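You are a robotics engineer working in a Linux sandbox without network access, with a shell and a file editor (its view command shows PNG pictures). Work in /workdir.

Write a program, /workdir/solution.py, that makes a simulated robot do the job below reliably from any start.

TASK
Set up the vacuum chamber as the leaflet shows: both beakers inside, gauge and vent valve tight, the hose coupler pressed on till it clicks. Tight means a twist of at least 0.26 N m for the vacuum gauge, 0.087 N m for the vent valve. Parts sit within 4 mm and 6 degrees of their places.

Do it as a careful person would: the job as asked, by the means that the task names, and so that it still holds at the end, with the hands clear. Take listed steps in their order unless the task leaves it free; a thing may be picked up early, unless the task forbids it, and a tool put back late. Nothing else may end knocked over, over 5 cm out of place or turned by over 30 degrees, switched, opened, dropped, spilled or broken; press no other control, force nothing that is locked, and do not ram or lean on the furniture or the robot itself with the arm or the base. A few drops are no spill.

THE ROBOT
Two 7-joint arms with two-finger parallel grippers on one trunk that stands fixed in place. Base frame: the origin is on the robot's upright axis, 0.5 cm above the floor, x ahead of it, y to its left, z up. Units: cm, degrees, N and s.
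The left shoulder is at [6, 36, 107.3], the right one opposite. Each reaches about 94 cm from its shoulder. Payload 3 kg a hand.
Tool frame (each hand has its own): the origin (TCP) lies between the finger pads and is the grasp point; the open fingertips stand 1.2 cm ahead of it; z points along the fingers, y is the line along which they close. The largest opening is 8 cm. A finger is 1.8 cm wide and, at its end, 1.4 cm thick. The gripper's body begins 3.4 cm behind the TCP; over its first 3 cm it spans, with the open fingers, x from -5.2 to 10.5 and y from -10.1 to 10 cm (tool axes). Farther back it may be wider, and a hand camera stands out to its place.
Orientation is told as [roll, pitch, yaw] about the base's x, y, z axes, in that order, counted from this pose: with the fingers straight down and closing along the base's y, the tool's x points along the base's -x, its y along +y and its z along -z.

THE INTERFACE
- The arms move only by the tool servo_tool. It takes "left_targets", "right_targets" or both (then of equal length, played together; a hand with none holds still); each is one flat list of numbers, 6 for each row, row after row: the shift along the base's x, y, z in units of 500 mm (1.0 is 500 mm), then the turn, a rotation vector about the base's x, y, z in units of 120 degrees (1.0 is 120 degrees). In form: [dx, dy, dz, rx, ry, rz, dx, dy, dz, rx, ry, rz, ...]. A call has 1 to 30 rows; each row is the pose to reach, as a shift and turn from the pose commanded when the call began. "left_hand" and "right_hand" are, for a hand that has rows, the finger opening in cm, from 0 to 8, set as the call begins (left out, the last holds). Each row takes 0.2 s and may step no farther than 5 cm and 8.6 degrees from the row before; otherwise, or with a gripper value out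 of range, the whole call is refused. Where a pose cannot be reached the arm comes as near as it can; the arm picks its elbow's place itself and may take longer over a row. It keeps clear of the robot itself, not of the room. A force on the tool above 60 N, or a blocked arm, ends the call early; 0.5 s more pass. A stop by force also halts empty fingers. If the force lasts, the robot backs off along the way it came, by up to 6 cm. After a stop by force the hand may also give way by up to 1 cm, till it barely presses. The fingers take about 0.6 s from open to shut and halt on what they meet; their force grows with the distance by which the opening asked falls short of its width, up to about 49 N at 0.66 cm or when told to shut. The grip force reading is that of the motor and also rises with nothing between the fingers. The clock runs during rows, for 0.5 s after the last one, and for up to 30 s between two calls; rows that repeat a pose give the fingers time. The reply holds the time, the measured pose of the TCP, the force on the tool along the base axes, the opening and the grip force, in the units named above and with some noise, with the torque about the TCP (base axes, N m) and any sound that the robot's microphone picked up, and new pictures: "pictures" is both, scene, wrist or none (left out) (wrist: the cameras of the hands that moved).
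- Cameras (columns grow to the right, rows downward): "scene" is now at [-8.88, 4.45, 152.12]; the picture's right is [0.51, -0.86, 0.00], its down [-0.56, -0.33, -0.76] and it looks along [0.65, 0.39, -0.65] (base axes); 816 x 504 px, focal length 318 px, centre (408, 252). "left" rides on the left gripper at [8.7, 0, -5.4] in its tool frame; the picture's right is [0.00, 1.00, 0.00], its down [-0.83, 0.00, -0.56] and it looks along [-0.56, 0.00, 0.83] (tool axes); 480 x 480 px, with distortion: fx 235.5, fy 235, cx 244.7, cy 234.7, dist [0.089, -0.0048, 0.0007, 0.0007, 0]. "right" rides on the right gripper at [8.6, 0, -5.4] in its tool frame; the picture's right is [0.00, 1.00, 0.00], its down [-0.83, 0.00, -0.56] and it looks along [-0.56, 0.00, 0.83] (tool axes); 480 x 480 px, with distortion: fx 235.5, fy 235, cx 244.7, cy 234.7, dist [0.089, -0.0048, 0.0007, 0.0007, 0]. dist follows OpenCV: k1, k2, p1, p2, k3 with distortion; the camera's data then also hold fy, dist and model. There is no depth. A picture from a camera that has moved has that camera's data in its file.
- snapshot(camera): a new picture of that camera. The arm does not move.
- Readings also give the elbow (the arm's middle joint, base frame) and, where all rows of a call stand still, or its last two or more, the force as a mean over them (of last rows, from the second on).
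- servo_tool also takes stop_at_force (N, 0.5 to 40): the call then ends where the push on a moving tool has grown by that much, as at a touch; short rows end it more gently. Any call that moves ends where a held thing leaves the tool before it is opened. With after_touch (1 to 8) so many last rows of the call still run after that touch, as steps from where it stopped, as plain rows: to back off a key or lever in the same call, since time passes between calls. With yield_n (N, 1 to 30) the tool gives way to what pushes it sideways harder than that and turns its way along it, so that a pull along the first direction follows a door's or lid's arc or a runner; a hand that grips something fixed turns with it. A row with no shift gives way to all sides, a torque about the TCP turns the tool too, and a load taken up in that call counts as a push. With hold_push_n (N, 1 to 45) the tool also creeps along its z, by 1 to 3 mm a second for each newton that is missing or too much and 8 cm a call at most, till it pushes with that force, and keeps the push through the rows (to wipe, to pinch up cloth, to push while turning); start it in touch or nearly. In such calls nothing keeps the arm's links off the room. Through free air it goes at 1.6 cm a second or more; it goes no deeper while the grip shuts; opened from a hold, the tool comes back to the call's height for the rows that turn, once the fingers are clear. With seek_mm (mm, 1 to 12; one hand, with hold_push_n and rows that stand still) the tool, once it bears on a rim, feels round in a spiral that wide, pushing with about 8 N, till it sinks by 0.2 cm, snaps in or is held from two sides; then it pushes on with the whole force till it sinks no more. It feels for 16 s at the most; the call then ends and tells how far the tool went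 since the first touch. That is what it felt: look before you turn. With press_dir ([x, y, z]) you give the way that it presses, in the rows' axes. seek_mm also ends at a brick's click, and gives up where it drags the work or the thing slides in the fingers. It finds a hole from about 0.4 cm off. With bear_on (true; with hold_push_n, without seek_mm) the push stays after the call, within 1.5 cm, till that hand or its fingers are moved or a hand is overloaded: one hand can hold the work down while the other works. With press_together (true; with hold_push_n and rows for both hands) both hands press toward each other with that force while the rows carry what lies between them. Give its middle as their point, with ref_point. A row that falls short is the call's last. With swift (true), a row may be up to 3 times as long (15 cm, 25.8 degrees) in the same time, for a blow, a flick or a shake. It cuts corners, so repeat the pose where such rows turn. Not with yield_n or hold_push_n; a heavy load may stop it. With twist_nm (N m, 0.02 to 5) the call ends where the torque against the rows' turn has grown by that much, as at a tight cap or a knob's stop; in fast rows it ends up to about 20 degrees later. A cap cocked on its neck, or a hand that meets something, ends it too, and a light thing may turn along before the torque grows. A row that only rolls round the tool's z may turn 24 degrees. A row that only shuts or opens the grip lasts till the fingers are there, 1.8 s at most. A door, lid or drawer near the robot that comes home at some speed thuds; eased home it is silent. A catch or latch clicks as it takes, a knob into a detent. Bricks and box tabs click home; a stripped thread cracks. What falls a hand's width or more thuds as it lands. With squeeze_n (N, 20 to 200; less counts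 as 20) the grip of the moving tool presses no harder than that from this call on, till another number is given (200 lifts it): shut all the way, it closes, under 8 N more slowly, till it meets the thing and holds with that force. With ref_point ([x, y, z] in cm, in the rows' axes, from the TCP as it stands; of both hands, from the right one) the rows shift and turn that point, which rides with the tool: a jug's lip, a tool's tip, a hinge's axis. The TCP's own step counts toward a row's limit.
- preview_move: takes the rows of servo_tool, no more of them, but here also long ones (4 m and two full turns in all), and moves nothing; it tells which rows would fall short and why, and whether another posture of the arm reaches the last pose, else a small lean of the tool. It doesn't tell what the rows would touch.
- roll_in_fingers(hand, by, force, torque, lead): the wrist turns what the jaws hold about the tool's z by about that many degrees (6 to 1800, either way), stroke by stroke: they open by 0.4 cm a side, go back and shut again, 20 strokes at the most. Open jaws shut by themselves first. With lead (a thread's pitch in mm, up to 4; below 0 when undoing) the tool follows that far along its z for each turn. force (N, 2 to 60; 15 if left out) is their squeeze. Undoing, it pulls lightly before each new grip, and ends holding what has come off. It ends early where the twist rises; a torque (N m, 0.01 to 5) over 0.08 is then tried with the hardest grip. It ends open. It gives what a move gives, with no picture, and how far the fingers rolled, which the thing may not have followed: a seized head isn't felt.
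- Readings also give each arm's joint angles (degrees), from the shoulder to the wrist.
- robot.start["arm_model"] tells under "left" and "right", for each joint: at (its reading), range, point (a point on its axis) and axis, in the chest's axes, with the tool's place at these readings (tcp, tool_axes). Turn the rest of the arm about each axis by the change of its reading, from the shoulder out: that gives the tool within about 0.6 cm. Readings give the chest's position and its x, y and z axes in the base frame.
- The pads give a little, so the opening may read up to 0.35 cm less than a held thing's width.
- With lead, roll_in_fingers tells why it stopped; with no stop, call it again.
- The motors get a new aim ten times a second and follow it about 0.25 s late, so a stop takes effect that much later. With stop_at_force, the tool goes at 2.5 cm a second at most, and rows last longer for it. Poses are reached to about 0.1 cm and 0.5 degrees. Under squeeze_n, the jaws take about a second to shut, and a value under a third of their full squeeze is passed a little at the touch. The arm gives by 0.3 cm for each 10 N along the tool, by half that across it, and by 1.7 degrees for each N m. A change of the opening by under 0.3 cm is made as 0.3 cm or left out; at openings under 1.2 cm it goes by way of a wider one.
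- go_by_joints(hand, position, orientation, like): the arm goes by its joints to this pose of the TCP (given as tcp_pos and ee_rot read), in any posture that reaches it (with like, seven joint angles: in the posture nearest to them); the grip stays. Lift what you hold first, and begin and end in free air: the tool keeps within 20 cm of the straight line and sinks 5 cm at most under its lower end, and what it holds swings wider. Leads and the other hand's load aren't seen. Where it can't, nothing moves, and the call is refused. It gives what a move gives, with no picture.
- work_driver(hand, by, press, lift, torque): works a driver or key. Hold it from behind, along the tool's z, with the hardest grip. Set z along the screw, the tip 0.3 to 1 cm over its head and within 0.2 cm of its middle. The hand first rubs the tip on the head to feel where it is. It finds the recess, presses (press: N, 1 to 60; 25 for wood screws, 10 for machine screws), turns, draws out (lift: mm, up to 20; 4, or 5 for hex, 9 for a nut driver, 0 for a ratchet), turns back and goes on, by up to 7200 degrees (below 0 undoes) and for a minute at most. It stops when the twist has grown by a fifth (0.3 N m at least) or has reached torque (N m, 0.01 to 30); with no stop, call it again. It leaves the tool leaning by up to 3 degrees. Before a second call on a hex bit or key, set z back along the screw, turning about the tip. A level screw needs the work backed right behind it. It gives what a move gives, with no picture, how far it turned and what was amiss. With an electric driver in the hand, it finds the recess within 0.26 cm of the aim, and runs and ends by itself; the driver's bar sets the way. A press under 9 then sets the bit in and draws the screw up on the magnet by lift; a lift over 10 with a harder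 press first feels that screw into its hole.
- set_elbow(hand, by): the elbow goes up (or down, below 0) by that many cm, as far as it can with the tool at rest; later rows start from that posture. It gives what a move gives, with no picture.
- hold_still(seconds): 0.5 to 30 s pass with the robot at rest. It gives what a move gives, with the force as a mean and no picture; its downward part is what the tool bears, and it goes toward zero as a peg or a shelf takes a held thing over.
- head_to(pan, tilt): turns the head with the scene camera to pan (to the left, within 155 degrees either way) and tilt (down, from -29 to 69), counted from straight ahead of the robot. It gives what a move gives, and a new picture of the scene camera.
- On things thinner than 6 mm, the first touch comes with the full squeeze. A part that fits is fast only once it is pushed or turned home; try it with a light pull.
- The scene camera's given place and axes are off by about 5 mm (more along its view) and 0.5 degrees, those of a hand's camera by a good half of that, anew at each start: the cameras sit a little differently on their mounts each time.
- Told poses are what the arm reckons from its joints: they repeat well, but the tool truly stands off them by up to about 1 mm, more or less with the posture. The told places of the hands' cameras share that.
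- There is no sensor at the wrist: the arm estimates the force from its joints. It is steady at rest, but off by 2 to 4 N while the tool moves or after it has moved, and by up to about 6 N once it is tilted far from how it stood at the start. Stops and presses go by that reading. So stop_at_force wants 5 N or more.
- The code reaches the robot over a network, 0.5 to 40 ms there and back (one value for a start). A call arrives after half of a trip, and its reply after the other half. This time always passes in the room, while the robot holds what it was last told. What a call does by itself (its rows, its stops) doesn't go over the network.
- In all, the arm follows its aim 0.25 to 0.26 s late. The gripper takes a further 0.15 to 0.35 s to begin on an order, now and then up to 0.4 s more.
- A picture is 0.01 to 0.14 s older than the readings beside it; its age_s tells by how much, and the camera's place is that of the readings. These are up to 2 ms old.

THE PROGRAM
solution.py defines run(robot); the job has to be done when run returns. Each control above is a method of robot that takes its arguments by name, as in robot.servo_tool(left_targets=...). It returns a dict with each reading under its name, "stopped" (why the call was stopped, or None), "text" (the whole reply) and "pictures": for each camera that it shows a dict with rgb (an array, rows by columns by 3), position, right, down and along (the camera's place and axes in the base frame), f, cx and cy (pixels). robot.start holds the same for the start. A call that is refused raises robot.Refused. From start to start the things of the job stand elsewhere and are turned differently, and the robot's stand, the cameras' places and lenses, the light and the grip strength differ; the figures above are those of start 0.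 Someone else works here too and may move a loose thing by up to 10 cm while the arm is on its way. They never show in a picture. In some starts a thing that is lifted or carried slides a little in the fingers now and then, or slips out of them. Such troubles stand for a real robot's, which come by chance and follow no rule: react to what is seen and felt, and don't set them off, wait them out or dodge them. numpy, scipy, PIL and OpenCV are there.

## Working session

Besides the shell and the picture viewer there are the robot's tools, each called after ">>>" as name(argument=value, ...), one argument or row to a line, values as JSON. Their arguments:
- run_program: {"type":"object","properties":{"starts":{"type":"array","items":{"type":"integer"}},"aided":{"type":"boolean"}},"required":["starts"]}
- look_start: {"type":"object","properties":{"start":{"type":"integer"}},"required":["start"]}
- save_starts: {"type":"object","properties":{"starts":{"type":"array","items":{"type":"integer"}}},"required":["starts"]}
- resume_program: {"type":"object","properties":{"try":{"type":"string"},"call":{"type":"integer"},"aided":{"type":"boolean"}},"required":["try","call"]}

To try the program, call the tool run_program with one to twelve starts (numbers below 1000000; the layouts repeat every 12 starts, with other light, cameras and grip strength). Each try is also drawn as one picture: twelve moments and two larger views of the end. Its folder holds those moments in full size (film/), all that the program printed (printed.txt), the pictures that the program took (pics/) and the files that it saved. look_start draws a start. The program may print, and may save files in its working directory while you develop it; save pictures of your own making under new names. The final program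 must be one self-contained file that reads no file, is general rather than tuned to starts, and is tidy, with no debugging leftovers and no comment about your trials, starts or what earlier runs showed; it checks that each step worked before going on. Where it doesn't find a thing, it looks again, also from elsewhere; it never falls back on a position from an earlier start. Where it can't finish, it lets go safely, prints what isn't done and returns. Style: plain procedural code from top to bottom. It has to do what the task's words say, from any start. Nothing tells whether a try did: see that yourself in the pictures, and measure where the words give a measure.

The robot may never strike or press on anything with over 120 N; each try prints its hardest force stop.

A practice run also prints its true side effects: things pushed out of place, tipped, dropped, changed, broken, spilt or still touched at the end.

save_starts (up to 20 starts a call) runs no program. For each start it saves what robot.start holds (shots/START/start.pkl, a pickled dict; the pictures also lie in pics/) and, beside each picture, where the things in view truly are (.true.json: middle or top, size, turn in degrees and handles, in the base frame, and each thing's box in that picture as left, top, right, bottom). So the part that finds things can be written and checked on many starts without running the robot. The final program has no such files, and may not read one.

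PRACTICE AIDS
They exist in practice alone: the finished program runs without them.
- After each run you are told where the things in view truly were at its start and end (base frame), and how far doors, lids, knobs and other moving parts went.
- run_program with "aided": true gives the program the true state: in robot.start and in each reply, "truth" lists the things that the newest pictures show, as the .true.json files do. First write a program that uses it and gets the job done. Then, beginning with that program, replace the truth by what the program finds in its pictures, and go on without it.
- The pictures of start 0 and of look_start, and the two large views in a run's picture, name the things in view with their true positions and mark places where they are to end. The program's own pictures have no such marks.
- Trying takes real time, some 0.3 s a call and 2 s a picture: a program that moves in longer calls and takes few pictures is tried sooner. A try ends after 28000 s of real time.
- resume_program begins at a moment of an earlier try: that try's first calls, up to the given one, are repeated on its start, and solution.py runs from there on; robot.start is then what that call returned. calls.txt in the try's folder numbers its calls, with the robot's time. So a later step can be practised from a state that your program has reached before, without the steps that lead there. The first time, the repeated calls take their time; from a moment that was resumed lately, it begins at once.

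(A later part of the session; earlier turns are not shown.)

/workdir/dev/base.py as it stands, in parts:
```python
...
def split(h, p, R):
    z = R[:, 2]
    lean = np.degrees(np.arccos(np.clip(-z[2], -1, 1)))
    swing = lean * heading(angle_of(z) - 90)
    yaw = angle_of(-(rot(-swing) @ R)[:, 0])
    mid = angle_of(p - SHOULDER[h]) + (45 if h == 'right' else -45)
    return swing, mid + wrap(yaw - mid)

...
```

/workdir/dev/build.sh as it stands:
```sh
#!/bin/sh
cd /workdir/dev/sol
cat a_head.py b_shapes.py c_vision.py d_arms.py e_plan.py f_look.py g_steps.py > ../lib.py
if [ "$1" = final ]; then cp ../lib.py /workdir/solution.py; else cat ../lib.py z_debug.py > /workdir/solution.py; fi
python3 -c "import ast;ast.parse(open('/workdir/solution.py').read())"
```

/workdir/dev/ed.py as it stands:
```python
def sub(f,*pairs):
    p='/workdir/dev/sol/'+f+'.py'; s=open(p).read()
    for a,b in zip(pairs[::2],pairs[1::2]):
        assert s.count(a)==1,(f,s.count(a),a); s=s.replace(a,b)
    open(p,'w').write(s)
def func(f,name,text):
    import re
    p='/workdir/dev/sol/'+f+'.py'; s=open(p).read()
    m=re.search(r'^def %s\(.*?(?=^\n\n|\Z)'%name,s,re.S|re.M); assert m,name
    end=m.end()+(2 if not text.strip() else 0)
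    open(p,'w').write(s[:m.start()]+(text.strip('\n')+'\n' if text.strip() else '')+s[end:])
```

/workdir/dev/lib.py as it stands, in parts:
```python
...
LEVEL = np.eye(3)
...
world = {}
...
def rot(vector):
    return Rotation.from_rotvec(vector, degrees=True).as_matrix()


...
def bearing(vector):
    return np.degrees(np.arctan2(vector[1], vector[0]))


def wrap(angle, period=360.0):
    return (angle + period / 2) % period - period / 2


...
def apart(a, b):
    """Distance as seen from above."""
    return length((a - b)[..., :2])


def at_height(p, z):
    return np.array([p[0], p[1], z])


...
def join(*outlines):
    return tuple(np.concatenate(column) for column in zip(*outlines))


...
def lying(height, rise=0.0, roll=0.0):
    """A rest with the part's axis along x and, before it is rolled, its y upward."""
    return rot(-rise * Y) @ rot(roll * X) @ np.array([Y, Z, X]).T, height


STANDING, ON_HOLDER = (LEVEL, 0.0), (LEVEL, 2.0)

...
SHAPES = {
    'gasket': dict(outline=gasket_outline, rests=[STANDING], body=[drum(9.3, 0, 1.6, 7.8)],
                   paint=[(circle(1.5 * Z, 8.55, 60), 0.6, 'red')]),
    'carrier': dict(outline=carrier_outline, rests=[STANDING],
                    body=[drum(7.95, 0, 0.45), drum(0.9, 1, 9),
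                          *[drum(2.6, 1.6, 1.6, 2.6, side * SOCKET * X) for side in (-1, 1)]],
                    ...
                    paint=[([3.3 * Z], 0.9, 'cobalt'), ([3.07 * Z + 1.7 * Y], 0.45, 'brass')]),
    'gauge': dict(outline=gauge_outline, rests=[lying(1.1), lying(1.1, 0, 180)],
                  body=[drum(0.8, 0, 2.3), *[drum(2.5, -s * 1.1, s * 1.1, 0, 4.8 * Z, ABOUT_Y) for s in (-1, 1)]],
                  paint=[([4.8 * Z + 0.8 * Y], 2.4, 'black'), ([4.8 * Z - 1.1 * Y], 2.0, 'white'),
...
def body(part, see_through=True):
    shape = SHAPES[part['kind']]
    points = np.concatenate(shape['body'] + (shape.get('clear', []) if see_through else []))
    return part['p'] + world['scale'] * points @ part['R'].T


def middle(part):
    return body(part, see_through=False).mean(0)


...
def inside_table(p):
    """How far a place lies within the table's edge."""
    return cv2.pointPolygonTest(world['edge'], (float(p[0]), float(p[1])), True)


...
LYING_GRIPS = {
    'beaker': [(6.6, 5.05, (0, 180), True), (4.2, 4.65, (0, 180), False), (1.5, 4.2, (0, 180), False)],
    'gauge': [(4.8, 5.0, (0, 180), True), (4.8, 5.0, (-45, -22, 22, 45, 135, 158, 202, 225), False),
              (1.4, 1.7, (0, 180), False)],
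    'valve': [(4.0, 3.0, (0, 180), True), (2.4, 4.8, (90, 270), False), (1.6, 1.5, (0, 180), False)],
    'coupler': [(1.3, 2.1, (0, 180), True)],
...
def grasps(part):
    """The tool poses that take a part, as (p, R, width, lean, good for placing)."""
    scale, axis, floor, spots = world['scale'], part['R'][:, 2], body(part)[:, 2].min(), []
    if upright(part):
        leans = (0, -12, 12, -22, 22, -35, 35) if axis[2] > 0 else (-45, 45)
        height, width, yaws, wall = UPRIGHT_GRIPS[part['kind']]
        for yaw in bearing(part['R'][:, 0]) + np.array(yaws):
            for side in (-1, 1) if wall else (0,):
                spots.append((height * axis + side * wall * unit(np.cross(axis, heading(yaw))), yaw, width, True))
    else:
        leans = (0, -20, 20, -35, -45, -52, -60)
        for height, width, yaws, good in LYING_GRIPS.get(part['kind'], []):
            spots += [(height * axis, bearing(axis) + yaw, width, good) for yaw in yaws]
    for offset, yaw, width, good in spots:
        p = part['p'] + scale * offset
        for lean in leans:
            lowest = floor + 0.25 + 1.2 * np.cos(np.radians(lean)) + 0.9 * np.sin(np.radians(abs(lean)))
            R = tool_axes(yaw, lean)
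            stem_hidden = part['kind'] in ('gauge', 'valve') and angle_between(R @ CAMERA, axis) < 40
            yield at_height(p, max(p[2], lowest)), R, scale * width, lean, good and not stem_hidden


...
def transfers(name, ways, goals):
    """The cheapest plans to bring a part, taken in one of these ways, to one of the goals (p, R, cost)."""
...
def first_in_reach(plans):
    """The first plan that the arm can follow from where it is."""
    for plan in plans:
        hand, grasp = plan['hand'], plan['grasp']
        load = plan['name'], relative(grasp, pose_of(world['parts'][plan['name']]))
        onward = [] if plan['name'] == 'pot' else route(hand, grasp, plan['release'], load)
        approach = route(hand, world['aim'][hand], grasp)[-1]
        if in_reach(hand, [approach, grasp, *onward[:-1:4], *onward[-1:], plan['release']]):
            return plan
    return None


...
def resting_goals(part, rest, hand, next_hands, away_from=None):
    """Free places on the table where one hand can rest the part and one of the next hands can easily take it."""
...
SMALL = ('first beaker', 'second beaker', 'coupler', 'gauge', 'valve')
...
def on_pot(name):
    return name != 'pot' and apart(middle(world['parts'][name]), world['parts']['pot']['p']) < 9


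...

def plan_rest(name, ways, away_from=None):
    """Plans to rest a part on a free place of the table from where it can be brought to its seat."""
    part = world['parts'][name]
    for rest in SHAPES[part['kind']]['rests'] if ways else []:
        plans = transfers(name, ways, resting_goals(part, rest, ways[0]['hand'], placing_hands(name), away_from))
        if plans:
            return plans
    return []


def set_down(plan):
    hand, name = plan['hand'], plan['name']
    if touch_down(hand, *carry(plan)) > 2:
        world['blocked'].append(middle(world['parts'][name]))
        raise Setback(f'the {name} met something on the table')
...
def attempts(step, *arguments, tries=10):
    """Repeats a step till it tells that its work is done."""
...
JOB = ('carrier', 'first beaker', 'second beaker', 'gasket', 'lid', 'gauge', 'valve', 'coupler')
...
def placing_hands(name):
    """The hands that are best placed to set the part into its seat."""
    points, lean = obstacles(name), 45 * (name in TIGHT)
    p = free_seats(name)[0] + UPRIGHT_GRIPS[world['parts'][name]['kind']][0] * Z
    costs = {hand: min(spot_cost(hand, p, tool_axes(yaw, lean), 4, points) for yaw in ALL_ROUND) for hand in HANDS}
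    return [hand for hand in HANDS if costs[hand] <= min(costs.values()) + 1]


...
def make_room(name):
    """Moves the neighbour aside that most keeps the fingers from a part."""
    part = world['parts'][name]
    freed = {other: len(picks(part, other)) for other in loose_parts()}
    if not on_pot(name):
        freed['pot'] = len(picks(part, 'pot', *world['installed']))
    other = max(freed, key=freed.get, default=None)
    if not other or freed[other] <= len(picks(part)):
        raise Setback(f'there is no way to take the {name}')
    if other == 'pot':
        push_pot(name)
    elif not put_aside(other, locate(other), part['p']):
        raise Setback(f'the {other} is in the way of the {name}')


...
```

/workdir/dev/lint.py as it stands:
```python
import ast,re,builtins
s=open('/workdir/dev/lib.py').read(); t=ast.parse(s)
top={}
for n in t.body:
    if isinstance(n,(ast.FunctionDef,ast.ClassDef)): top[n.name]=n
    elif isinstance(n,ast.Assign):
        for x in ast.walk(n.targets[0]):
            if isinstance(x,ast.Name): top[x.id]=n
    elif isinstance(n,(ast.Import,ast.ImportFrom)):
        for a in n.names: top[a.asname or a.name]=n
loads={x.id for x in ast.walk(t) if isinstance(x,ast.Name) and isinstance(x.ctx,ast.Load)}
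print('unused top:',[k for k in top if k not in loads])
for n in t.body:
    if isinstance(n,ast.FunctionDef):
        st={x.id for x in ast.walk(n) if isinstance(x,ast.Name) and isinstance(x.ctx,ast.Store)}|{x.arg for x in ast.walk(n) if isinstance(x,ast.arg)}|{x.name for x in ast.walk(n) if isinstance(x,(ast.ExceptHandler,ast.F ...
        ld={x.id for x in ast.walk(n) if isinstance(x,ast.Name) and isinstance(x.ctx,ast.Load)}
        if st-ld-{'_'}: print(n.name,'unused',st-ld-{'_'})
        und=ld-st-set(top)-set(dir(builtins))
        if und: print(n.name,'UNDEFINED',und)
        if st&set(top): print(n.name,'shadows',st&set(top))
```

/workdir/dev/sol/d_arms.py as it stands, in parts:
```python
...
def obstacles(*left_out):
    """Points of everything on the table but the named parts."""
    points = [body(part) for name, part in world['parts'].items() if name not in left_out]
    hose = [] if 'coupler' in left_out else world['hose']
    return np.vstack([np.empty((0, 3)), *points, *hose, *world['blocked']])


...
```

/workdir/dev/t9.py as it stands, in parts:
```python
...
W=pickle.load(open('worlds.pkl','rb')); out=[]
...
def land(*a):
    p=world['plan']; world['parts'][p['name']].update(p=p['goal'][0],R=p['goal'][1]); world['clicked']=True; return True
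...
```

```bash
cd /workdir/dev && ./lg 024 90 0 150 170 | grep -v "recover\|place_part valve\|turn_fit\|seated\|force on"; ./tr 024 90 5 14 150
```

```text
 4 1366 refit -> True v[0, 1] valve c[58.99 17.84 76.52] y89 t180.0 m68 | err [-0.01 -0.06 0.12] y-151.0 t180
 4 1366 search -> False valve c[58.99 17.84 76.52] y89 t180.0 m68 | err [-0.01 -0.06 0.12] y-151.0 t180
 4 1366 first_in_reach -> None of 0
 4 1366 put_aside valve
 4 1366 first_in_reach -> None of 0
 4 1366 put_aside -> False
 4 1366 make_room valve
 4 1366 push_pot valve
 16 1402 refit -> True v[2, 3] gasket c[67.36 4.17 84.29] y0 t0.1 m62 | err [-0.04 -0.03 -0.01] y-3.0 t0
 16 1402 refit -> True v[2, 3] carrier c[67.44 4.06 79.06] y87 t0.1 m57 | err [-0.06 -0.04 0.06] y-93.0 t0
 16 1402 refit -> True v[2, 3] first beaker c[67.76 8.6 79.07] y40 t0.2 m71 | err [-0.04 -0.1 -0.03] y97.0 t0
 16 1402 refit -> True v[2, 3] second beaker c[67.44 -0.52 79.04] y-3 t0.2 m72 | err [-0.06 -0.02 -0.06] y3.0 t0
 16 1402 refit -> True v[2, 3] gasket c[67.34 4.17 84.3] y0 t0.3 m65 | err [-0.06 -0.03 0.] y-3.0 t0
 16 1402 refit -> True v[2, 3] lid c[67.23 4.22 87.57] y-93 t0.2 m88 | err [-0.07 0.02 0.07] y-94.0 t0
 16 1402 refit -> True v[2, 3] gauge c[67.23 4.18 91.03] y-32 t1.2 m84 | err [-0.07 -0.02 0.03] y-32.0 t0
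 16 1402 push_pot -> None
 16 1402 make_room -> None
 16 1402 place_part -> False
 21 1417 refit -> True v[4, 5] valve c[59.07 17.91 76.52] y90 t180.0 m74 | err [0.07 0.01 0.12] y-151.0 t180
 21 1417 search -> False valve c[59.07 17.91 76.52] y90 t180.0 m74 | err [0.07 0.01 0.12] y-151.0 t180
 21 1417 first_in_reach -> None of 0
 21 1417 put_aside valve
 21 1417 PREVIEW left hand would fall short: row 6, 7, 8, 9, 10, 11, 12 (row 6: the arm would meet the other arm; short by 4.9 cm and 36.0 degrees;
 21 1417 first_in_reach -> right valve w3.0 o5.2 [59.07 17.91 75.86] yaw 165 lean 44 => [60. -10. 75.85] yaw -75 lean 45 cost 4.1/9.0 of 6
 24 1432 refit -> True v[4, 5, 6] valve c[59.06 17.87 76.52] y90 t180.0 m67 | err [0.06 -0.03 0.12] y-151.0 t180
 26 1438 take -> gap 2.86 hold [2.2 -0.02 -2.12] [40.92 -31.53 -98.87]
 32 1458 measure_load -> v7 hold [1.94 0.04 -1.76] [41.22 -30.86 -98.42] valve c[60.02 -9.9 78.51] y-150 t179.4 m69 | err [0.12 -0.2 -0.19] y-30.0 t177
 37 1466 touch_down -> -0.22 off [0.05 -0.] F [-4.2 -0.7 2.9] 
 39 1470 put_aside -> True
 39 1470 place_part -> False
 45 1486 refit -> True v[8, 9] valve c[59.91 -9.89 76.52] y-150 t180.0 m77 | err [0.01 0.01 0.12] y-29.0 t180
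 45 1486 first_in_reach -> None of 0
 45 1486 put_aside valve
 45 1486 first_in_reach -> left valve w3.0 o5.2 [59.91 -9.89 75.86] yaw -165 lean 45 => [70. 36. 75.85] yaw -104 lean 45 cost 4.1/6.1 of 7
 48 1499 refit -> True v[8, 9, 10] valve c[59.89 -9.94 76.52] y-150 t180.0 m71 | err [-0.01 -0.04 0.12] y-29.0 t180
 50 1506 take -> gap 2.86 hold [2.2 0.05 -2.17] [-63.71 -8.32 153.44]
 52 1507 ! stopped in row 5 (left hand): the held thing left the tool; the comman [59.84, -9.88, 88.27] F [-2.4, 0.8, 2.2] Tz -0.13
 52 1509 put_aside RAISED the valve slipped out of the fingers
 52 1509 place_part RAISED the valve slipped out of the fingers
 60 1524 refit -> False v[11, 12] valve c[59.87 -9.92 76.52] y-150 t180.0 m71 | err [-9.83 5.58 1.32] y148.0 t71
 60 1524 search -> True valve c[69.7 -15.59 75.28] y-120 t72.0 m87 | err [0. -0.09 0.08] y148.0 t71
 64 1533 refit -> True v[13, 14] valve c[69.7 -15.6 75.28] y-120 t72.0 m86 | err [0. -0.1 0.08] y148.0 t71
 64 1533 first_in_reach -> None of 0
 64 1533 put_aside valve
 64 1533 PREVIEW right hand would fall short: row 2, 3, 4, 5, 6, 7 (row 2: the arm would meet the other arm; short by 14.9 cm and 12.0 degrees; no 
 64 1533 PREVIEW right hand would fall short: row 2, 3, 4, 5, 6 (row 2: the arm would meet the other arm; short by 3.0 cm and 3.0 degrees; another 
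 64 1533 PREVIEW right hand would fall short: row 3, 4, 5, 6, 7 (row 3: the arm would meet the other arm; short by 7.7 cm and 26.0 degrees; another
 64 1533 PREVIEW right hand would fall short: row 2, 3, 4, 5, 6 (row 2: the arm would meet the other arm; short by 4.3 cm and 3.0 degrees; another 
 64 1533 PREVIEW right hand would fall short: row 2, 3, 4, 5, 6, 7 (row 2: the arm would meet the other arm; short by 15.0 cm and 10.0 degrees; no 
 64 1533 PREVIEW right hand would fall short: row 3, 4, 5, 6, 7 (row 3: the arm would meet the other arm; short by 2.4 cm and 8.0 degrees; another 
 64 1533 PREVIEW right hand would fall short: row 5 (row 5: the arm would meet the other arm; short by 11.0 cm and 28.0 degrees; another posture of
 64 1533 PREVIEW right hand would fall short: row 2, 3, 4, 5, 6, 7 (row 2: the arm would meet the other arm; short by 15.0 cm and 10.0 degrees; ano
 64 1533 PREVIEW right hand would fall short: row 3, 4, 5, 6, 7 (row 3: the arm would meet the other arm; short by 10.1 cm and 33.0 degrees; anothe
 64 1533 PREVIEW right hand would fall short: row 2, 3, 4, 5, 6 (row 2: the arm would meet the other arm; short by 1.1 cm and 1.0 degrees; another 
 64 1533 PREVIEW right hand would fall short: row 3, 4, 5, 6, 7 (row 3: the arm would meet the other arm; short by 11.7 cm and 38.0 degrees; anothe
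 64 1533 first_in_reach -> None of 11
 64 1533 put_aside -> False
 64 1533 make_room valve
 64 1533 push_pot valve
 78 1573 refit -> True v[15, 16] gasket c[65.14 10.46 84.3] y0 t0.0 m61 | err [0.04 -0.04 -0.] y-4.0 t0
 78 1573 refit -> True v[15, 16] carrier c[65.28 10.4 79.06] y94 t0.1 m58 | err [0.08 -0. 0.06] y-93.0 t0
 78 1573 refit -> True v[15, 16] first beaker c[65.54 14.94 79.07] y47 t0.2 m75 | err [0.04 -0.06 -0.03] y97.0 t0
 78 1573 refit -> True v[15, 16] second beaker c[65.14 5.78 79.04] y3 t0.2 m63 | err [0.04 -0.02 -0.06] y3.0 t0
 78 1573 refit -> True v[15, 16] gasket c[65.13 10.45 84.3] y0 t0.3 m59 | err [0.03 -0.05 0.] y-4.0 t0
 78 1573 refit -> True v[15, 16] lid c[65. 10.51 87.57] y-94 t0.3 m82 | err [0. 0.01 0.07] y-94.0 t0
 78 1573 refit -> True v[15, 16] gauge c[64.95 10.49 91.02] y-32 t1.3 m71 | err [-0.05 -0.01 0.02] y-33.0 t0
 78 1573 push_pot -> None
 78 1573 make_room -> None
 78 1573 place_part -> False
 83 1588 refit -> True v[17, 18] valve c[69.72 -15.58 75.27] y-120 t72.0 m90 | err [0.02 -0.08 0.07] y148.0 t71
 83 1588 first_in_reach -> left valve w3.0 o5.2 [68.41 -14.81 75.77] yaw -210 lean 19 => [65.46 16.49 91.7] yaw -120 lean 52 cost 2.0/2.7 of 5
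 87 1602 refit -> True v[17, 18, 19] valve c[69.67 -15.57 75.28] y-120 t72.0 m85 | err [-0.03 -0.07 0.08] y148.0 t71
 89 1608 take -> gap 2.92 hold [3.12 -0.02 2.42] [-96.17 -96.23 46.94]
 93 1618 measure_load -> v20 hold [3.12 -0.01 2.43] [-96.17 -96.24 46.95] valve c[60.73 19.26 102.73] y-29 t0.1 m68 | err [0.13 0.16 0.03] y-121.0 t1
 93 1618 refit -> True v[20] lid c[65.02 10.66 87.57] y-94 t0.3 m70 | err [0.02 0.16 0.07] y-94.0 t0
 96 1621 measure_load -> v21 hold [3.13 -0.01 2.43] [-96.17 -96.24 46.94] valve c[65.48 16.59 98.65] y-29 t0.1 m71 | err [0.08 0.09 0.05] y-121.0 t1
 96 1621 refit -> True v[20, 21] lid c[65.01 10.62 87.57] y-93 t0.2 m76 | err [0.01 0.12 0.07] y-94.0 t0
 101 1631 touch_down -> -0.00 off [0.05 0.02] F [-1.3 2.2 7.1] 
 101 1631 insert -> True off [0.05 0.02 -0.] valve c[65.47 16.63 90.11] y-30 t0.2 m71 | err [0.07 0.13 0.01] y-122.0 t0
 106 1641 go_by_joints [-141.7, 53.3, 134.8, 143.5, -35.0, 81.9, 12.9] -> [-20.3, -35.4, 0.8, 146.1, 0.2, 69.3, -19.5]
 110 1658 refit -> True v[22, 23] valve c[65.42 16.53 90.18] y-30 t1.0 m86 | err [0.02 0.03 0.08] y-122.0 t0
 110 1658 refit -> True v[22, 23] lid c[64.96 10.55 87.57] y-94 t0.2 m79 | err [-0.04 -0.05 0.07] y-94.0 t0
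 110 1658 place_part -> True
 110 1658 screw_in valve
 114 1664 refit -> True v[24, 25] valve c[65.43 16.54 90.16] y-30 t1.0 m88 | err [0.03 0.04 0.06] y-122.0 t0
 114 1664 refit -> True v[24, 25] lid c[64.92 10.56 87.57] y-94 t0.2 m83 | err [-0.08 -0.04 0.07] y-94.0 t0
5 1372.7 l n20 {left_hand:5.0} p[63.77,22.1,104.24] r[-26.3,-27.1,-39.2] F[-1.1,0.5,-0.3] T[-0.08,-0.26,0.29] g5.0  J[-36,10,43,117,36,54,-61]
6 1374.8 l n8 {left_hand:5.0} p[66.14,24.11,104.22] r[0.1,-55.2,-86.6] F[-0.7,1.2,1.1] T[0.04,-0.16,0.24] g5.0  J[-45,20,48,113,48,59,-114]
7 1383.1 l n20 {stop_at_force:15} p[66.18,24.11,84.59] r[-0.2,-55.2,-86.3] F[-0.4,1.1,1.4] T[0.07,-0.13,0.26] g5.0  J[-37,43,41,112,44,42,-127]
8 1384.8 l n3 {stop_at_force:15} p[66.19,24.13,81.61] r[-0.2,-55.2,-86.2] F[-0.1,0.2,0.0] T[-0.07,-0.23,0.24] g5.0  J[-36,47,39,111,43,41,-129]
9 1389.3 l n20 {stop_at_force:30} p[66.76,14.68,81.61] r[-0.3,-55.1,-86.1] F[-2.4,6.7,0.8] T[-0.03,-0.17,0.22] g5.02  J[-28,50,43,109,46,33,-125]
10 1390.2 l n2 {stop_at_force:30} p[66.82,13.72,81.6] r[-0.3,-55.1,-86.1] F[-1.3,5.3,0.4] T[0.02,-0.17,0.22] g5.02  J[-27,50,43,108,46,32,-125]
11 1391.5 l n4  p[66.54,17.46,81.65] r[-0.2,-55.2,-86.4] F[-1.0,0.8,1.0] T[0.07,-0.13,0.37] g5.0  J[-31,49,42,110,45,35,-126]
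12 1395.8 l n19 {left_hand:8.0} p[66.99,4.11,104.19] r[0.2,-0.2,-82.5] F[2.7,0.3,0.3] T[-0.04,0.23,0.08] g8.01  J[4,29,29,86,-14,68,-46]
13 1396.6 l n1 {stop_at_force:15} p[66.94,4.04,103.44] r[0.2,-0.3,-82.6] F[1.9,-1.7,0.4] T[0.26,0.1,0.13] g8.01  J[4,29,29,87,-15,67,-46]
14 1397.5 l n2 {pictures:wrist} p[66.94,4.04,103.47] r[0.2,-0.4,-82.6] F[1.9,-1.7,0.4] T[0.27,0.1,0.13] g8.01  J[4,29,29,87,-15,67,-46]
```

```bash
cd /workdir/dev && python3 - <<'E'
from ed import *
sub('e_plan',"""        hand, grasp = plan['hand'], plan['grasp']
""","""        hand, grasp = plan['hand'], plan['grasp']
        use(hand)
""","else (-45, 45)","else (20, -52)",
"""    'valve': [(4.0, 3.0,""","""    'gauge on edge': [(5.2, 2.2, (0, 180), True)],
    'valve': [(4.0, 3.0,""",
"""        leans = (0, -20, 20, -35, -45, -52, -60)
        for height, width, yaws, good in LYING_GRIPS.get(part['kind'], []):
""","""        leans = (0, -20, 20, -35, -45, -52, -60)
        on_edge = part['kind'] == 'gauge' and abs(part['R'][2, 1]) < 0.5
        for height, width, yaws, good in LYING_GRIPS.get('gauge on edge' if on_edge else part['kind'], []):
""")
sub('b_shapes',"rests=[lying(1.1), lying(1.1, 0, 180)],","\n                  rests=[lying(1.1), lying(1.1, 0, 180), lying(0.55, 24, 90), lying(0.55, 24, -90)],",
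"outline=gauge_outline, \n","outline=gauge_outline,\n",
"STANDING, ON_HOLDER = (LEVEL, 0.0), (LEVEL, 2.0)","STANDING, ON_HOLDER, TIPPING_OVER = (LEVEL, 0.0), (LEVEL, 2.0), lying(2.9, -18)")
func('g_steps','plan_rest','''
def plan_rest(name, ways, away_from=None):
    """Plans to rest a part on a free place of the table from where it can be brought to its seat.

    A valve that stands on its knob is let go so far tipped that it falls on its side.
    """
    part = world['parts'][name]
    rests = [TIPPING_OVER] * bool(part['R'][2, 2] < -0.7) + SHAPES[part['kind']]['rests']
    for rest in rests if ways else []:
        plans = transfers(name, ways, resting_goals(part, rest, ways[0]['hand'], placing_hands(name), away_from))
        if plans:
            return plans
    return []
''')
sub('g_steps',"    if not on_pot(name):\n        freed['pot']","    if 9 < apart(middle(part), world['parts']['pot']['p']) < 16:\n        freed['pot']")
E
./build.sh; python3 lint.py; awk 'length>120{print FILENAME":"FNR": "$0}' sol/[a-g]*.py
cat > t11.py <<'E'
# random landings: can the planner always finish?
exec(open('t9.py').read().split("if __name__")[0])
import multiprocessing as mp
def use(h): pass
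def travel(h,p,R,o=None): world['aim'][h]=(p,R)
def move(h,p,**k): world['aim'][h]=(p,world['aim'][h][1]); out.append('PUSH')
def measured(h): return world['aim'][h]
def measure_stack(h): pass
def shift(h,by,**k):
    if 'stop_at_force' in k: land(); out[-1]='SLIDE'
def set_down(p):
    out[-1]='ASIDE '+out[-1]; land(); q=world['parts'][p['name']]
    if -0.5<q['R'][2,2]<-0.1: q['R']=rot(bearing(q['R'][:,2])*Z)@lying(1.5)[0]; q['p']=at_height(q['p'],world['table']+1.5)
def job(s):
    rng=np.random.default_rng(s+int(sys.argv[2])); res=[]
    world.clear(); world.update(copy.deepcopy(W[s])); world.update(installed=[],clicked=False,awkward=[],blocked=[],load=None,aim={}); world['barb'] = bearing(world['parts']['coupler']['R'][:, 1])
    for name in JOB:
        if name in SMALL:
            keep=copy.deepcopy(world)
            for k in range(int(sys.argv[1])):
                part=world['parts'][name]; rests=SHAPES[part['kind']]['rests']; tree=cKDTree(obstacles(name)[:,:2]); p0=part['p']
                for _ in range(200):
                    i=rng.integers(len(rests)); c=p0+rng.uniform(0,.8)*(world['parts']['pot']['p']-p0)+rng.normal(0,7,3)
                    part['R']=rot(rng.uniform(0,360)*Z)@rests[i][0]; part['p']=at_height(c,world['table']+rests[i][1])
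                    if name=='coupler' and abs(wrap(bearing(part['R'][:,1])-world['barb']))>60: continue
                    if tree.query(body(part)[:,:2])[0].min()>0.7 and inside_table(middle(part))>2 and not on_pot(name) and middle(part)[0]<92: break
                m=middle(part); d=apart(m,world['parts']['pot']['p']); a=int(bearing(part['R'][:,2])); out.clear()
                try: attempts(place_part,name); ok=True
                except Unfinished as e: ok=False; out.append('FAIL %s'%e)
                res.append((s,name,i,m,d,a,ok,list(out)))
                world.clear(); world.update(copy.deepcopy(keep))
        attempts(place_part,name); world['installed'].append(name)
    return res
_p=print
def print(*a): pass
with mp.Pool(mp.cpu_count()) as P: R=sum(P.map(job,list(W),1),[])
for s,name,i,m,d,a,ok,o in R:
    if not ok or len(o)>3: _p(s%12,name,'rest',i,m[:2],'d%.0f a%d'%(d,a),' | '.join(o if len(o)<6 else o[:3]+['..']+o[-2:]))
for n in SMALL: _p(n,np.mean([r[6] for r in R if r[1]==n]),np.bincount([len(r[7]) for r in R if r[1]==n]))
E
nproc; time OMP_NUM_THREADS=1 timeout 570 python3 t11.py 1 0
```

```text
unused top: ['run']
2
1 coupler rest 2 [ 63. -31.] d45 a-117 ASIDE coupl r 5.0 | ASIDE coupl r 5.6 | ASIDE coupl r 6.1 | .. | ASIDE coupl l 3.8 | FAIL it did not come right
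2 first beaker rest 1 [83. 29.] d21 a-162 SLIDE | ASIDE first l 7.0 | ASIDE first l 5.8 | first l 2.8
2 coupler rest 2 [ 76. -14.] d27 a-59 ASIDE coupl r 4.6 | ASIDE coupl r 5.8 | ASIDE coupl r 6.3 | .. | ASIDE coupl l 3.4 | FAIL it did not come right
3 first beaker rest 1 [86. 21.] d14 a145 FAIL the first beaker lies too close to the pot
4 first beaker rest 1 [73. 30.] d16 a118 SLIDE | ASIDE first l 5.6 | ASIDE first l 4.8 | first l 2.5
4 valve rest 0 [77. 10.] d17 a30 FAIL there is no way to take the valve
7 second beaker rest 1 [78. 18.] d15 a-16 FAIL the second beaker lies too close to the pot
8 first beaker rest 1 [83. 41.] d13 a23 SLIDE | ASIDE first l 7.1 | ASIDE first l 4.8 | first l 2.5
8 coupler rest 2 [ 62. -16.] d38 a-88 ASIDE coupl l 4.4 | ASIDE coupl l 2.8 | ASIDE coupl l 3.5 | .. | ASIDE coupl l 6.3 | FAIL it did not come right
10 coupler rest 2 [ 80. -18.] d53 a-119 ASIDE coupl r 5.2 | ASIDE coupl l 4.3 | ASIDE coupl l 3.1 | .. | ASIDE coupl l 4.7 | FAIL it did not come right
first beaker 0.9166666666666666 [0 4 3 2 3]
second beaker 0.9166666666666666 [0 7 2 3]
coupler 0.6666666666666666 [0 6 2 0 0 0 0 0 0 0 0 4]
gauge 1.0 [0 9 3]
valve 0.9166666666666666 [0 5 7]
real	2m52.204s
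user	5m39.281s
sys	0m0.096s
```

```bash
cd /workdir/dev; wc -l sol/*.py; cat build.sh; cat sol/a_head.py sol/e_plan.py
```

```text
   85 sol/a_head.py
  240 sol/b_shapes.py
  303 sol/c_vision.py
  195 sol/d_arms.py
  214 sol/e_plan.py
  177 sol/f_look.py
  476 sol/g_steps.py
   92 sol/z_debug.py
 1782 total
#!/bin/sh
cd /workdir/dev/sol
cat a_head.py b_shapes.py c_vision.py d_arms.py e_plan.py f_look.py g_steps.py > ../lib.py
if [ "$1" = final ]; then cp ../lib.py /workdir/solution.py; else cat ../lib.py z_debug.py > /workdir/solution.py; fi
python3 -c "import ast;ast.parse(open('/workdir/solution.py').read())"
"""Sets up the vacuum chamber in the leaflet's order: carrier, beakers, gasket, lid, gauge, valve, coupler.

Parts are found in the hand cameras' pictures by their colours and measured by fitting their outlines.
Lengths are in cm, angles in degrees; a pose is a position p and a rotation matrix R in the base frame.
"""
import cv2
import numpy as np
from scipy.spatial import cKDTree
from scipy.spatial.transform import Rotation

X, Y, Z = np.eye(3)
LEVEL = np.eye(3)
HANDS = ('left', 'right')
SIDE = {'left': 1, 'right': -1}

# What is known of the robot and the room; run() fills it.
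world = {}


class Setback(Exception):
    """An attempt went wrong; the step can be tried again."""


class Unfinished(Exception):
    """A step of the job could not be done."""


# ---------------------------------------------------------------- geometry

def rot(vector):
    return Rotation.from_rotvec(vector, degrees=True).as_matrix()


def rotvec(R):
    return Rotation.from_matrix(R).as_rotvec(degrees=True)


def length(vectors):
    return np.linalg.norm(vectors, axis=-1)


def unit(vector):
    return vector / max(length(vector), 1e-9)


def heading(angle):
    return np.array([np.cos(np.radians(angle)), np.sin(np.radians(angle)), 0.0])


def bearing(vector):
    return np.degrees(np.arctan2(vector[1], vector[0]))


def wrap(angle, period=360.0):
    return (angle + period / 2) % period - period / 2


def angle_between(a, b):
    return np.degrees(np.arccos(np.clip(unit(a) @ unit(b), -1, 1)))


def apart(a, b):
    """Distance as seen from above."""
    return length((a - b)[..., :2])


def at_height(p, z):
    return np.array([p[0], p[1], z])


def compose(a, b):
    """Pose b, given in the frame of pose a, in the frame that a is given in."""
    return a[0] + a[1] @ b[0], a[1] @ b[1]


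def relative(a, b):
    """Pose b in the frame of pose a."""
    return (b[0] - a[0]) @ a[1], a[1].T @ b[1]


def circle(centre, radius, count, frame=LEVEL):
    angles = (np.arange(count) + 0.5) * 2 * np.pi / count
    return np.asarray(centre, float) + radius * np.stack([np.cos(angles), np.sin(angles)], 1) @ frame[:, :2].T


# ---------------------------------------------------------------- choosing grasps and places

ALL_ROUND = np.arange(0, 360, 15)

# Where the fingers take a part: height on its axis, width, yaws against its x axis, distance of a wall from the axis.
UPRIGHT_GRIPS = {
    'pot': (9.0, 0.45, ALL_ROUND, 8.42),
    'carrier': (8.3, 1.8, ALL_ROUND, 0),
    'beaker': (7.2, 5.15, ALL_ROUND, 0),
    'gasket': (1.45, 1.5, ALL_ROUND, 8.55),
    'lid': (3.2, 2.4, (0, 180), 0),
    'gauge': (6.0, 2.2, (0, 180), 0),
    'valve': (4.4, 3.0, ALL_ROUND, 0),
    'coupler': (3.4, 2.1, (70, 90, 110, 250, 270, 290), 0),
}
# For a part on its side: height on its axis, width, yaws against that axis, whether it can be stood up from this grip.
LYING_GRIPS = {
    'beaker': [(6.6, 5.05, (0, 180), True), (4.2, 4.65, (0, 180), False), (1.5, 4.2, (0, 180), False)],
    'gauge': [(4.8, 5.0, (0, 180), True), (4.8, 5.0, (-45, -22, 22, 45, 135, 158, 202, 225), False),
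              (1.4, 1.7, (0, 180), False)],
    'gauge on edge': [(5.2, 2.2, (0, 180), True)],
    'valve': [(4.0, 3.0, (0, 180), True), (2.4, 4.8, (90, 270), False), (1.6, 1.5, (0, 180), False)],
    'coupler': [(1.3, 2.1, (0, 180), True)],
}
SQUEEZE = {'carrier': 40, 'beaker': 25, 'gasket': 40}


def nearer_hand(p):
    return min(HANDS, key=lambda hand: apart(p, SHOULDER[hand]))


def wrist_of(hand, p, R):
    """With the elbow up: the wrist's centre, its distance from the shoulder, its bend and its roll."""
    upper, fore, tool = 32.66, 39.28, R[:, 2]
    flange = p - 20.7 * tool
    forearm = heading(bearing(flange - SHOULDER[hand]))
    for _ in range(4):
        wrist = flange - 8.8 * unit(forearm - forearm @ tool * tool)
        stretch, out = length(wrist - SHOULDER[hand]), unit(wrist - SHOULDER[hand])
        up = unit(Z - out[2] * out)
        cosine = (fore ** 2 + stretch ** 2 - upper ** 2) / (2 * fore * stretch)
        slope = np.arccos(np.clip(cosine, -1, 1)) + np.radians(12.1)
        forearm, under = np.cos(slope) * out - np.sin(slope) * up, -np.sin(slope) * out - np.cos(slope) * up
    return wrist, stretch, angle_between(forearm, tool), angle_between(tool - tool @ forearm * forearm, under)


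def posture_cost(hand, p, R):
    """0 for an easy pose, more near the arm's limits, infinite beyond them."""
    _, stretch, bend, roll = wrist_of(hand, p, R)
    twist = abs(swing_and_yaw(hand, p, R)[1] - middle_yaw(hand, p))
    if stretch > 71.2 or bend < 12 or roll > 125 or twist > YAW_RANGE:
        return np.inf
    return max(stretch - 67, 0) / 3 + max(30 - bend, 0) / 10 + max(roll - 80, 0) / 30 + (twist / YAW_RANGE) ** 4


def clearance(hand, p, R, gap, points):
    """The least distance of the hand and the wrist from the points and the table."""
    low, high = hand_boxes(gap)
    wrist = wrist_of(hand, p, R)[0]
    local = (points[length(points - p) < 24] - p) @ R
    outside = length(np.maximum(np.maximum(low - local[:, None], local[:, None] - high), 0))
    above = (p + hand_corners(gap) @ R.T)[:, 2] - world['table']
    fingertips = hand_corners(gap)[:, 2] > -1.1
    return min(outside.min(initial=9), length(points - wrist).min() - 7.5, wrist[2] - world['table'] - 8,
               above[~fingertips].min(), 9 if above.min() > -0.3 else 0)


def spot_cost(hand, p, R, gap, points):
    """How awkward it is to come down on a pose from above."""
    cost = max(posture_cost(hand, p, R), posture_cost(hand, at_height(p, max(p[2] + 8, points[:, 2].max() + 8)), R))
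    if np.isinf(cost):
        return cost
    room = clearance(hand, p, R, gap, points)
    corners = p + hand_corners(gap) @ R.T
    beyond = max(corners[:, 0].max() - 92, 0) + max(corners[:, 1].max() - world['edge'][:, 1].max(), 0)
    return np.inf if room < 0.15 else cost + 0.8 / room + beyond / 2


def upright(part):
    return abs(part['R'][2, 2]) > 0.7


def grasps(part):
    """The tool poses that take a part, as (p, R, width, lean, good for placing)."""
    scale, axis, floor, spots = world['scale'], part['R'][:, 2], body(part)[:, 2].min(), []
    if upright(part):
        leans = (0, -12, 12, -22, 22, -35, 35) if axis[2] > 0 else (20, -52)
        height, width, yaws, wall = UPRIGHT_GRIPS[part['kind']]
        for yaw in bearing(part['R'][:, 0]) + np.array(yaws):
            for side in (-1, 1) if wall else (0,):
                spots.append((height * axis + side * wall * unit(np.cross(axis, heading(yaw))), yaw, width, True))
    else:
        leans = (0, -20, 20, -35, -45, -52, -60)
        on_edge = part['kind'] == 'gauge' and abs(part['R'][2, 1]) < 0.5
        for height, width, yaws, good in LYING_GRIPS.get('gauge on edge' if on_edge else part['kind'], []):
            spots += [(height * axis, bearing(axis) + yaw, width, good) for yaw in yaws]
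    for offset, yaw, width, good in spots:
        p = part['p'] + scale * offset
        for lean in leans:
            lowest = floor + 0.25 + 1.2 * np.cos(np.radians(lean)) + 0.9 * np.sin(np.radians(abs(lean)))
            R = tool_axes(yaw, lean)
            stem_hidden = part['kind'] in ('gauge', 'valve') and angle_between(R @ CAMERA, axis) < 40
            yield at_height(p, max(p[2], lowest)), R, scale * width, lean, good and not stem_hidden


def picks(part, *left_out):
    """The ways to take a part, cheapest first."""
    points, found = obstacles(part['name'], *left_out), []
    for p, R, width, lean, good in grasps(part):
        for hand in HANDS:
            openings = (min(width + 2.2, 8), width + 1.0)
            cost, opening = min((spot_cost(hand, p, R, gap, points) + 1 / (gap - width), gap) for gap in openings)
            if np.isfinite(cost):
                found.append(dict(hand=hand, grasp=(p, R), width=width, opening=opening, good=good,
                                  cost=cost + abs(lean) / (15 if upright(part) else 60) + (not good)))
    return sorted(found, key=lambda pick: pick['cost'])


def in_reach(hand, poses):
    rows = []
    for start, end in zip([world['aim'][hand]] + poses, poses):
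        rows += between(hand, start, end, 30, 60)
    try:
        return 'fall short' not in world['robot'].preview_move(**{hand + '_targets': rows_for(hand, rows[:30])})['text']
    except world['robot'].Refused:
        return False


def transfers(name, ways, goals):
    """The cheapest plans to bring a part, taken in one of these ways, to one of the goals (p, R, cost)."""
    part, points, plans = world['parts'][name], obstacles(name), []
    for pick in ways:
        hold, options = relative(pose_of(part), pick['grasp']), []
        bound = plans[11]['total'] if len(plans) > 11 else np.inf
        for p, R, extra in goals:
            release = compose((p, R), hold)
            total = pick['cost'] + extra + length(rotvec(R @ part['R'].T)) / 360
            if total < bound and release[1][2, 2] < -0.55:
                total += spot_cost(pick['hand'], *release, pick['width'] + 1.0, points)
                if total < bound:
                    bound, options = total, [dict(pick, name=name, goal=(p, R), release=release, total=total)]
        plans = sorted(plans + options, key=lambda plan: plan['total'])
    return plans[:12]


def first_in_reach(plans):
    """The first plan that the arm can follow from where it is."""
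    for plan in plans:
        hand, grasp = plan['hand'], plan['grasp']
        use(hand)
        load = plan['name'], relative(grasp, pose_of(world['parts'][plan['name']]))
        onward = [] if plan['name'] == 'pot' else route(hand, grasp, plan['release'], load)
        approach = route(hand, world['aim'][hand], grasp)[-1]
        if in_reach(hand, [approach, grasp, *onward[:-1:4], *onward[-1:], plan['release']]):
            return plan
    return None


def footprint(part):
    points = body(part)
    return apart(points, points.mean(0)).max()


def table_spots(part, spacing, *left_out):
    """Places on the table, with the room that the part would have there, and a tree of what is in the way."""
    others = cKDTree(obstacles(part['name'], *left_out)[:, :2])
    x, y = np.meshgrid(np.arange(50, 88 - footprint(part), spacing), np.arange(-60, 66, spacing))
    places = np.stack([x.ravel(), y.ravel(), np.full(x.size, world['table'])], 1)
    room = np.minimum(others.query(places[:, :2])[0], [inside_table(p) - 1 for p in places]) - footprint(part)
    return places[room > 1], room[room > 1], others


def resting_goals(part, rest, hand, next_hands, away_from=None):
    """Free places on the table where one hand can rest the part and one of the next hands can easily take it."""
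    places, room, _ = table_spots(part, 2.0)
    reach = np.min([apart(places, SHOULDER[other]) for other in next_hands], 0)
    costs = 6 / np.minimum(room, 12) + np.maximum(reach - 66, 0) / 4 + apart(places, part['p']) / 60
    costs += np.maximum(apart(places, SHOULDER[hand]) - 76, 0)
    if away_from is not None:
        costs += np.maximum(26 - apart(places, away_from), 0)
    goals, points = [], obstacles(part['name'])
    for _ in range(min(4, len(places))):
        i = np.argmin(costs)
        for yaw in ALL_ROUND[::2]:
            trial = dict(part, p=0 * Z, R=rot(yaw * Z) @ rest[0])
            trial['p'] = at_height(places[i] - middle(trial), world['table'] + rest[1] * world['scale'])
            again = [spot_cost(other, p, R, width + 2, points) for p, R, width, lean, good in grasps(trial)
                     for other in next_hands if lean == -45 and good and R[:, 2] @ trial['R'][:, 2] < 0]
            kink = abs(wrap(bearing(trial['R'][:, 1]) - world['barb'])) / 30 * (part['kind'] == 'coupler')
            tried = any(length(middle(trial) - middle(old)) < 5 and angle_between(trial['R'] @ Z, old['R'] @ Z) < 20
                        for old in world['awkward'] if old['name'] == part['name'])
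            goals.append((trial['p'], trial['R'], costs[i] + 2 * min(again, default=0) + kink + 10 * tried))
        costs[apart(places, places[i]) < 8] += 10
    return [goal for goal in goals if np.isfinite(goal[2])]


def pot_cost(places, hands=HANDS):
    """How awkward places are for these arms, which have to reach the pot from above."""
    left, right = (apart(places, SHOULDER[hand]) for hand in HANDS)
    return np.maximum(left - 73, 0) + ('right' in hands) * np.maximum(right - 75, 0) / 3


def pot_goals(*left_out):
    """The best places to which the pot could be slid in a straight line, were the named parts not there."""
    pot = world['parts']['pot']
    places, room, others = table_spots(pot, 1.0, *world['installed'], *left_out)
    costs = pot_cost(places) + 3 / np.minimum(room - 1, 5) + apart(places, pot['p']) / 20
    least = min(others.query(pot['p'][:2])[0], footprint(pot) + 0.8)
    for share in np.linspace(0.15, 0.9, 12):
        costs[others.query((pot['p'] + share * (places - pot['p']))[:, :2])[0] < least] = np.inf
    better = np.isfinite(costs) & (pot_cost(places) < pot_cost(pot['p']) - 1)
    return [(at_height(places[i], pot['p'][2]), pot['R'], costs[i]) for i in np.argsort(costs)[:12] if better[i]]
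```

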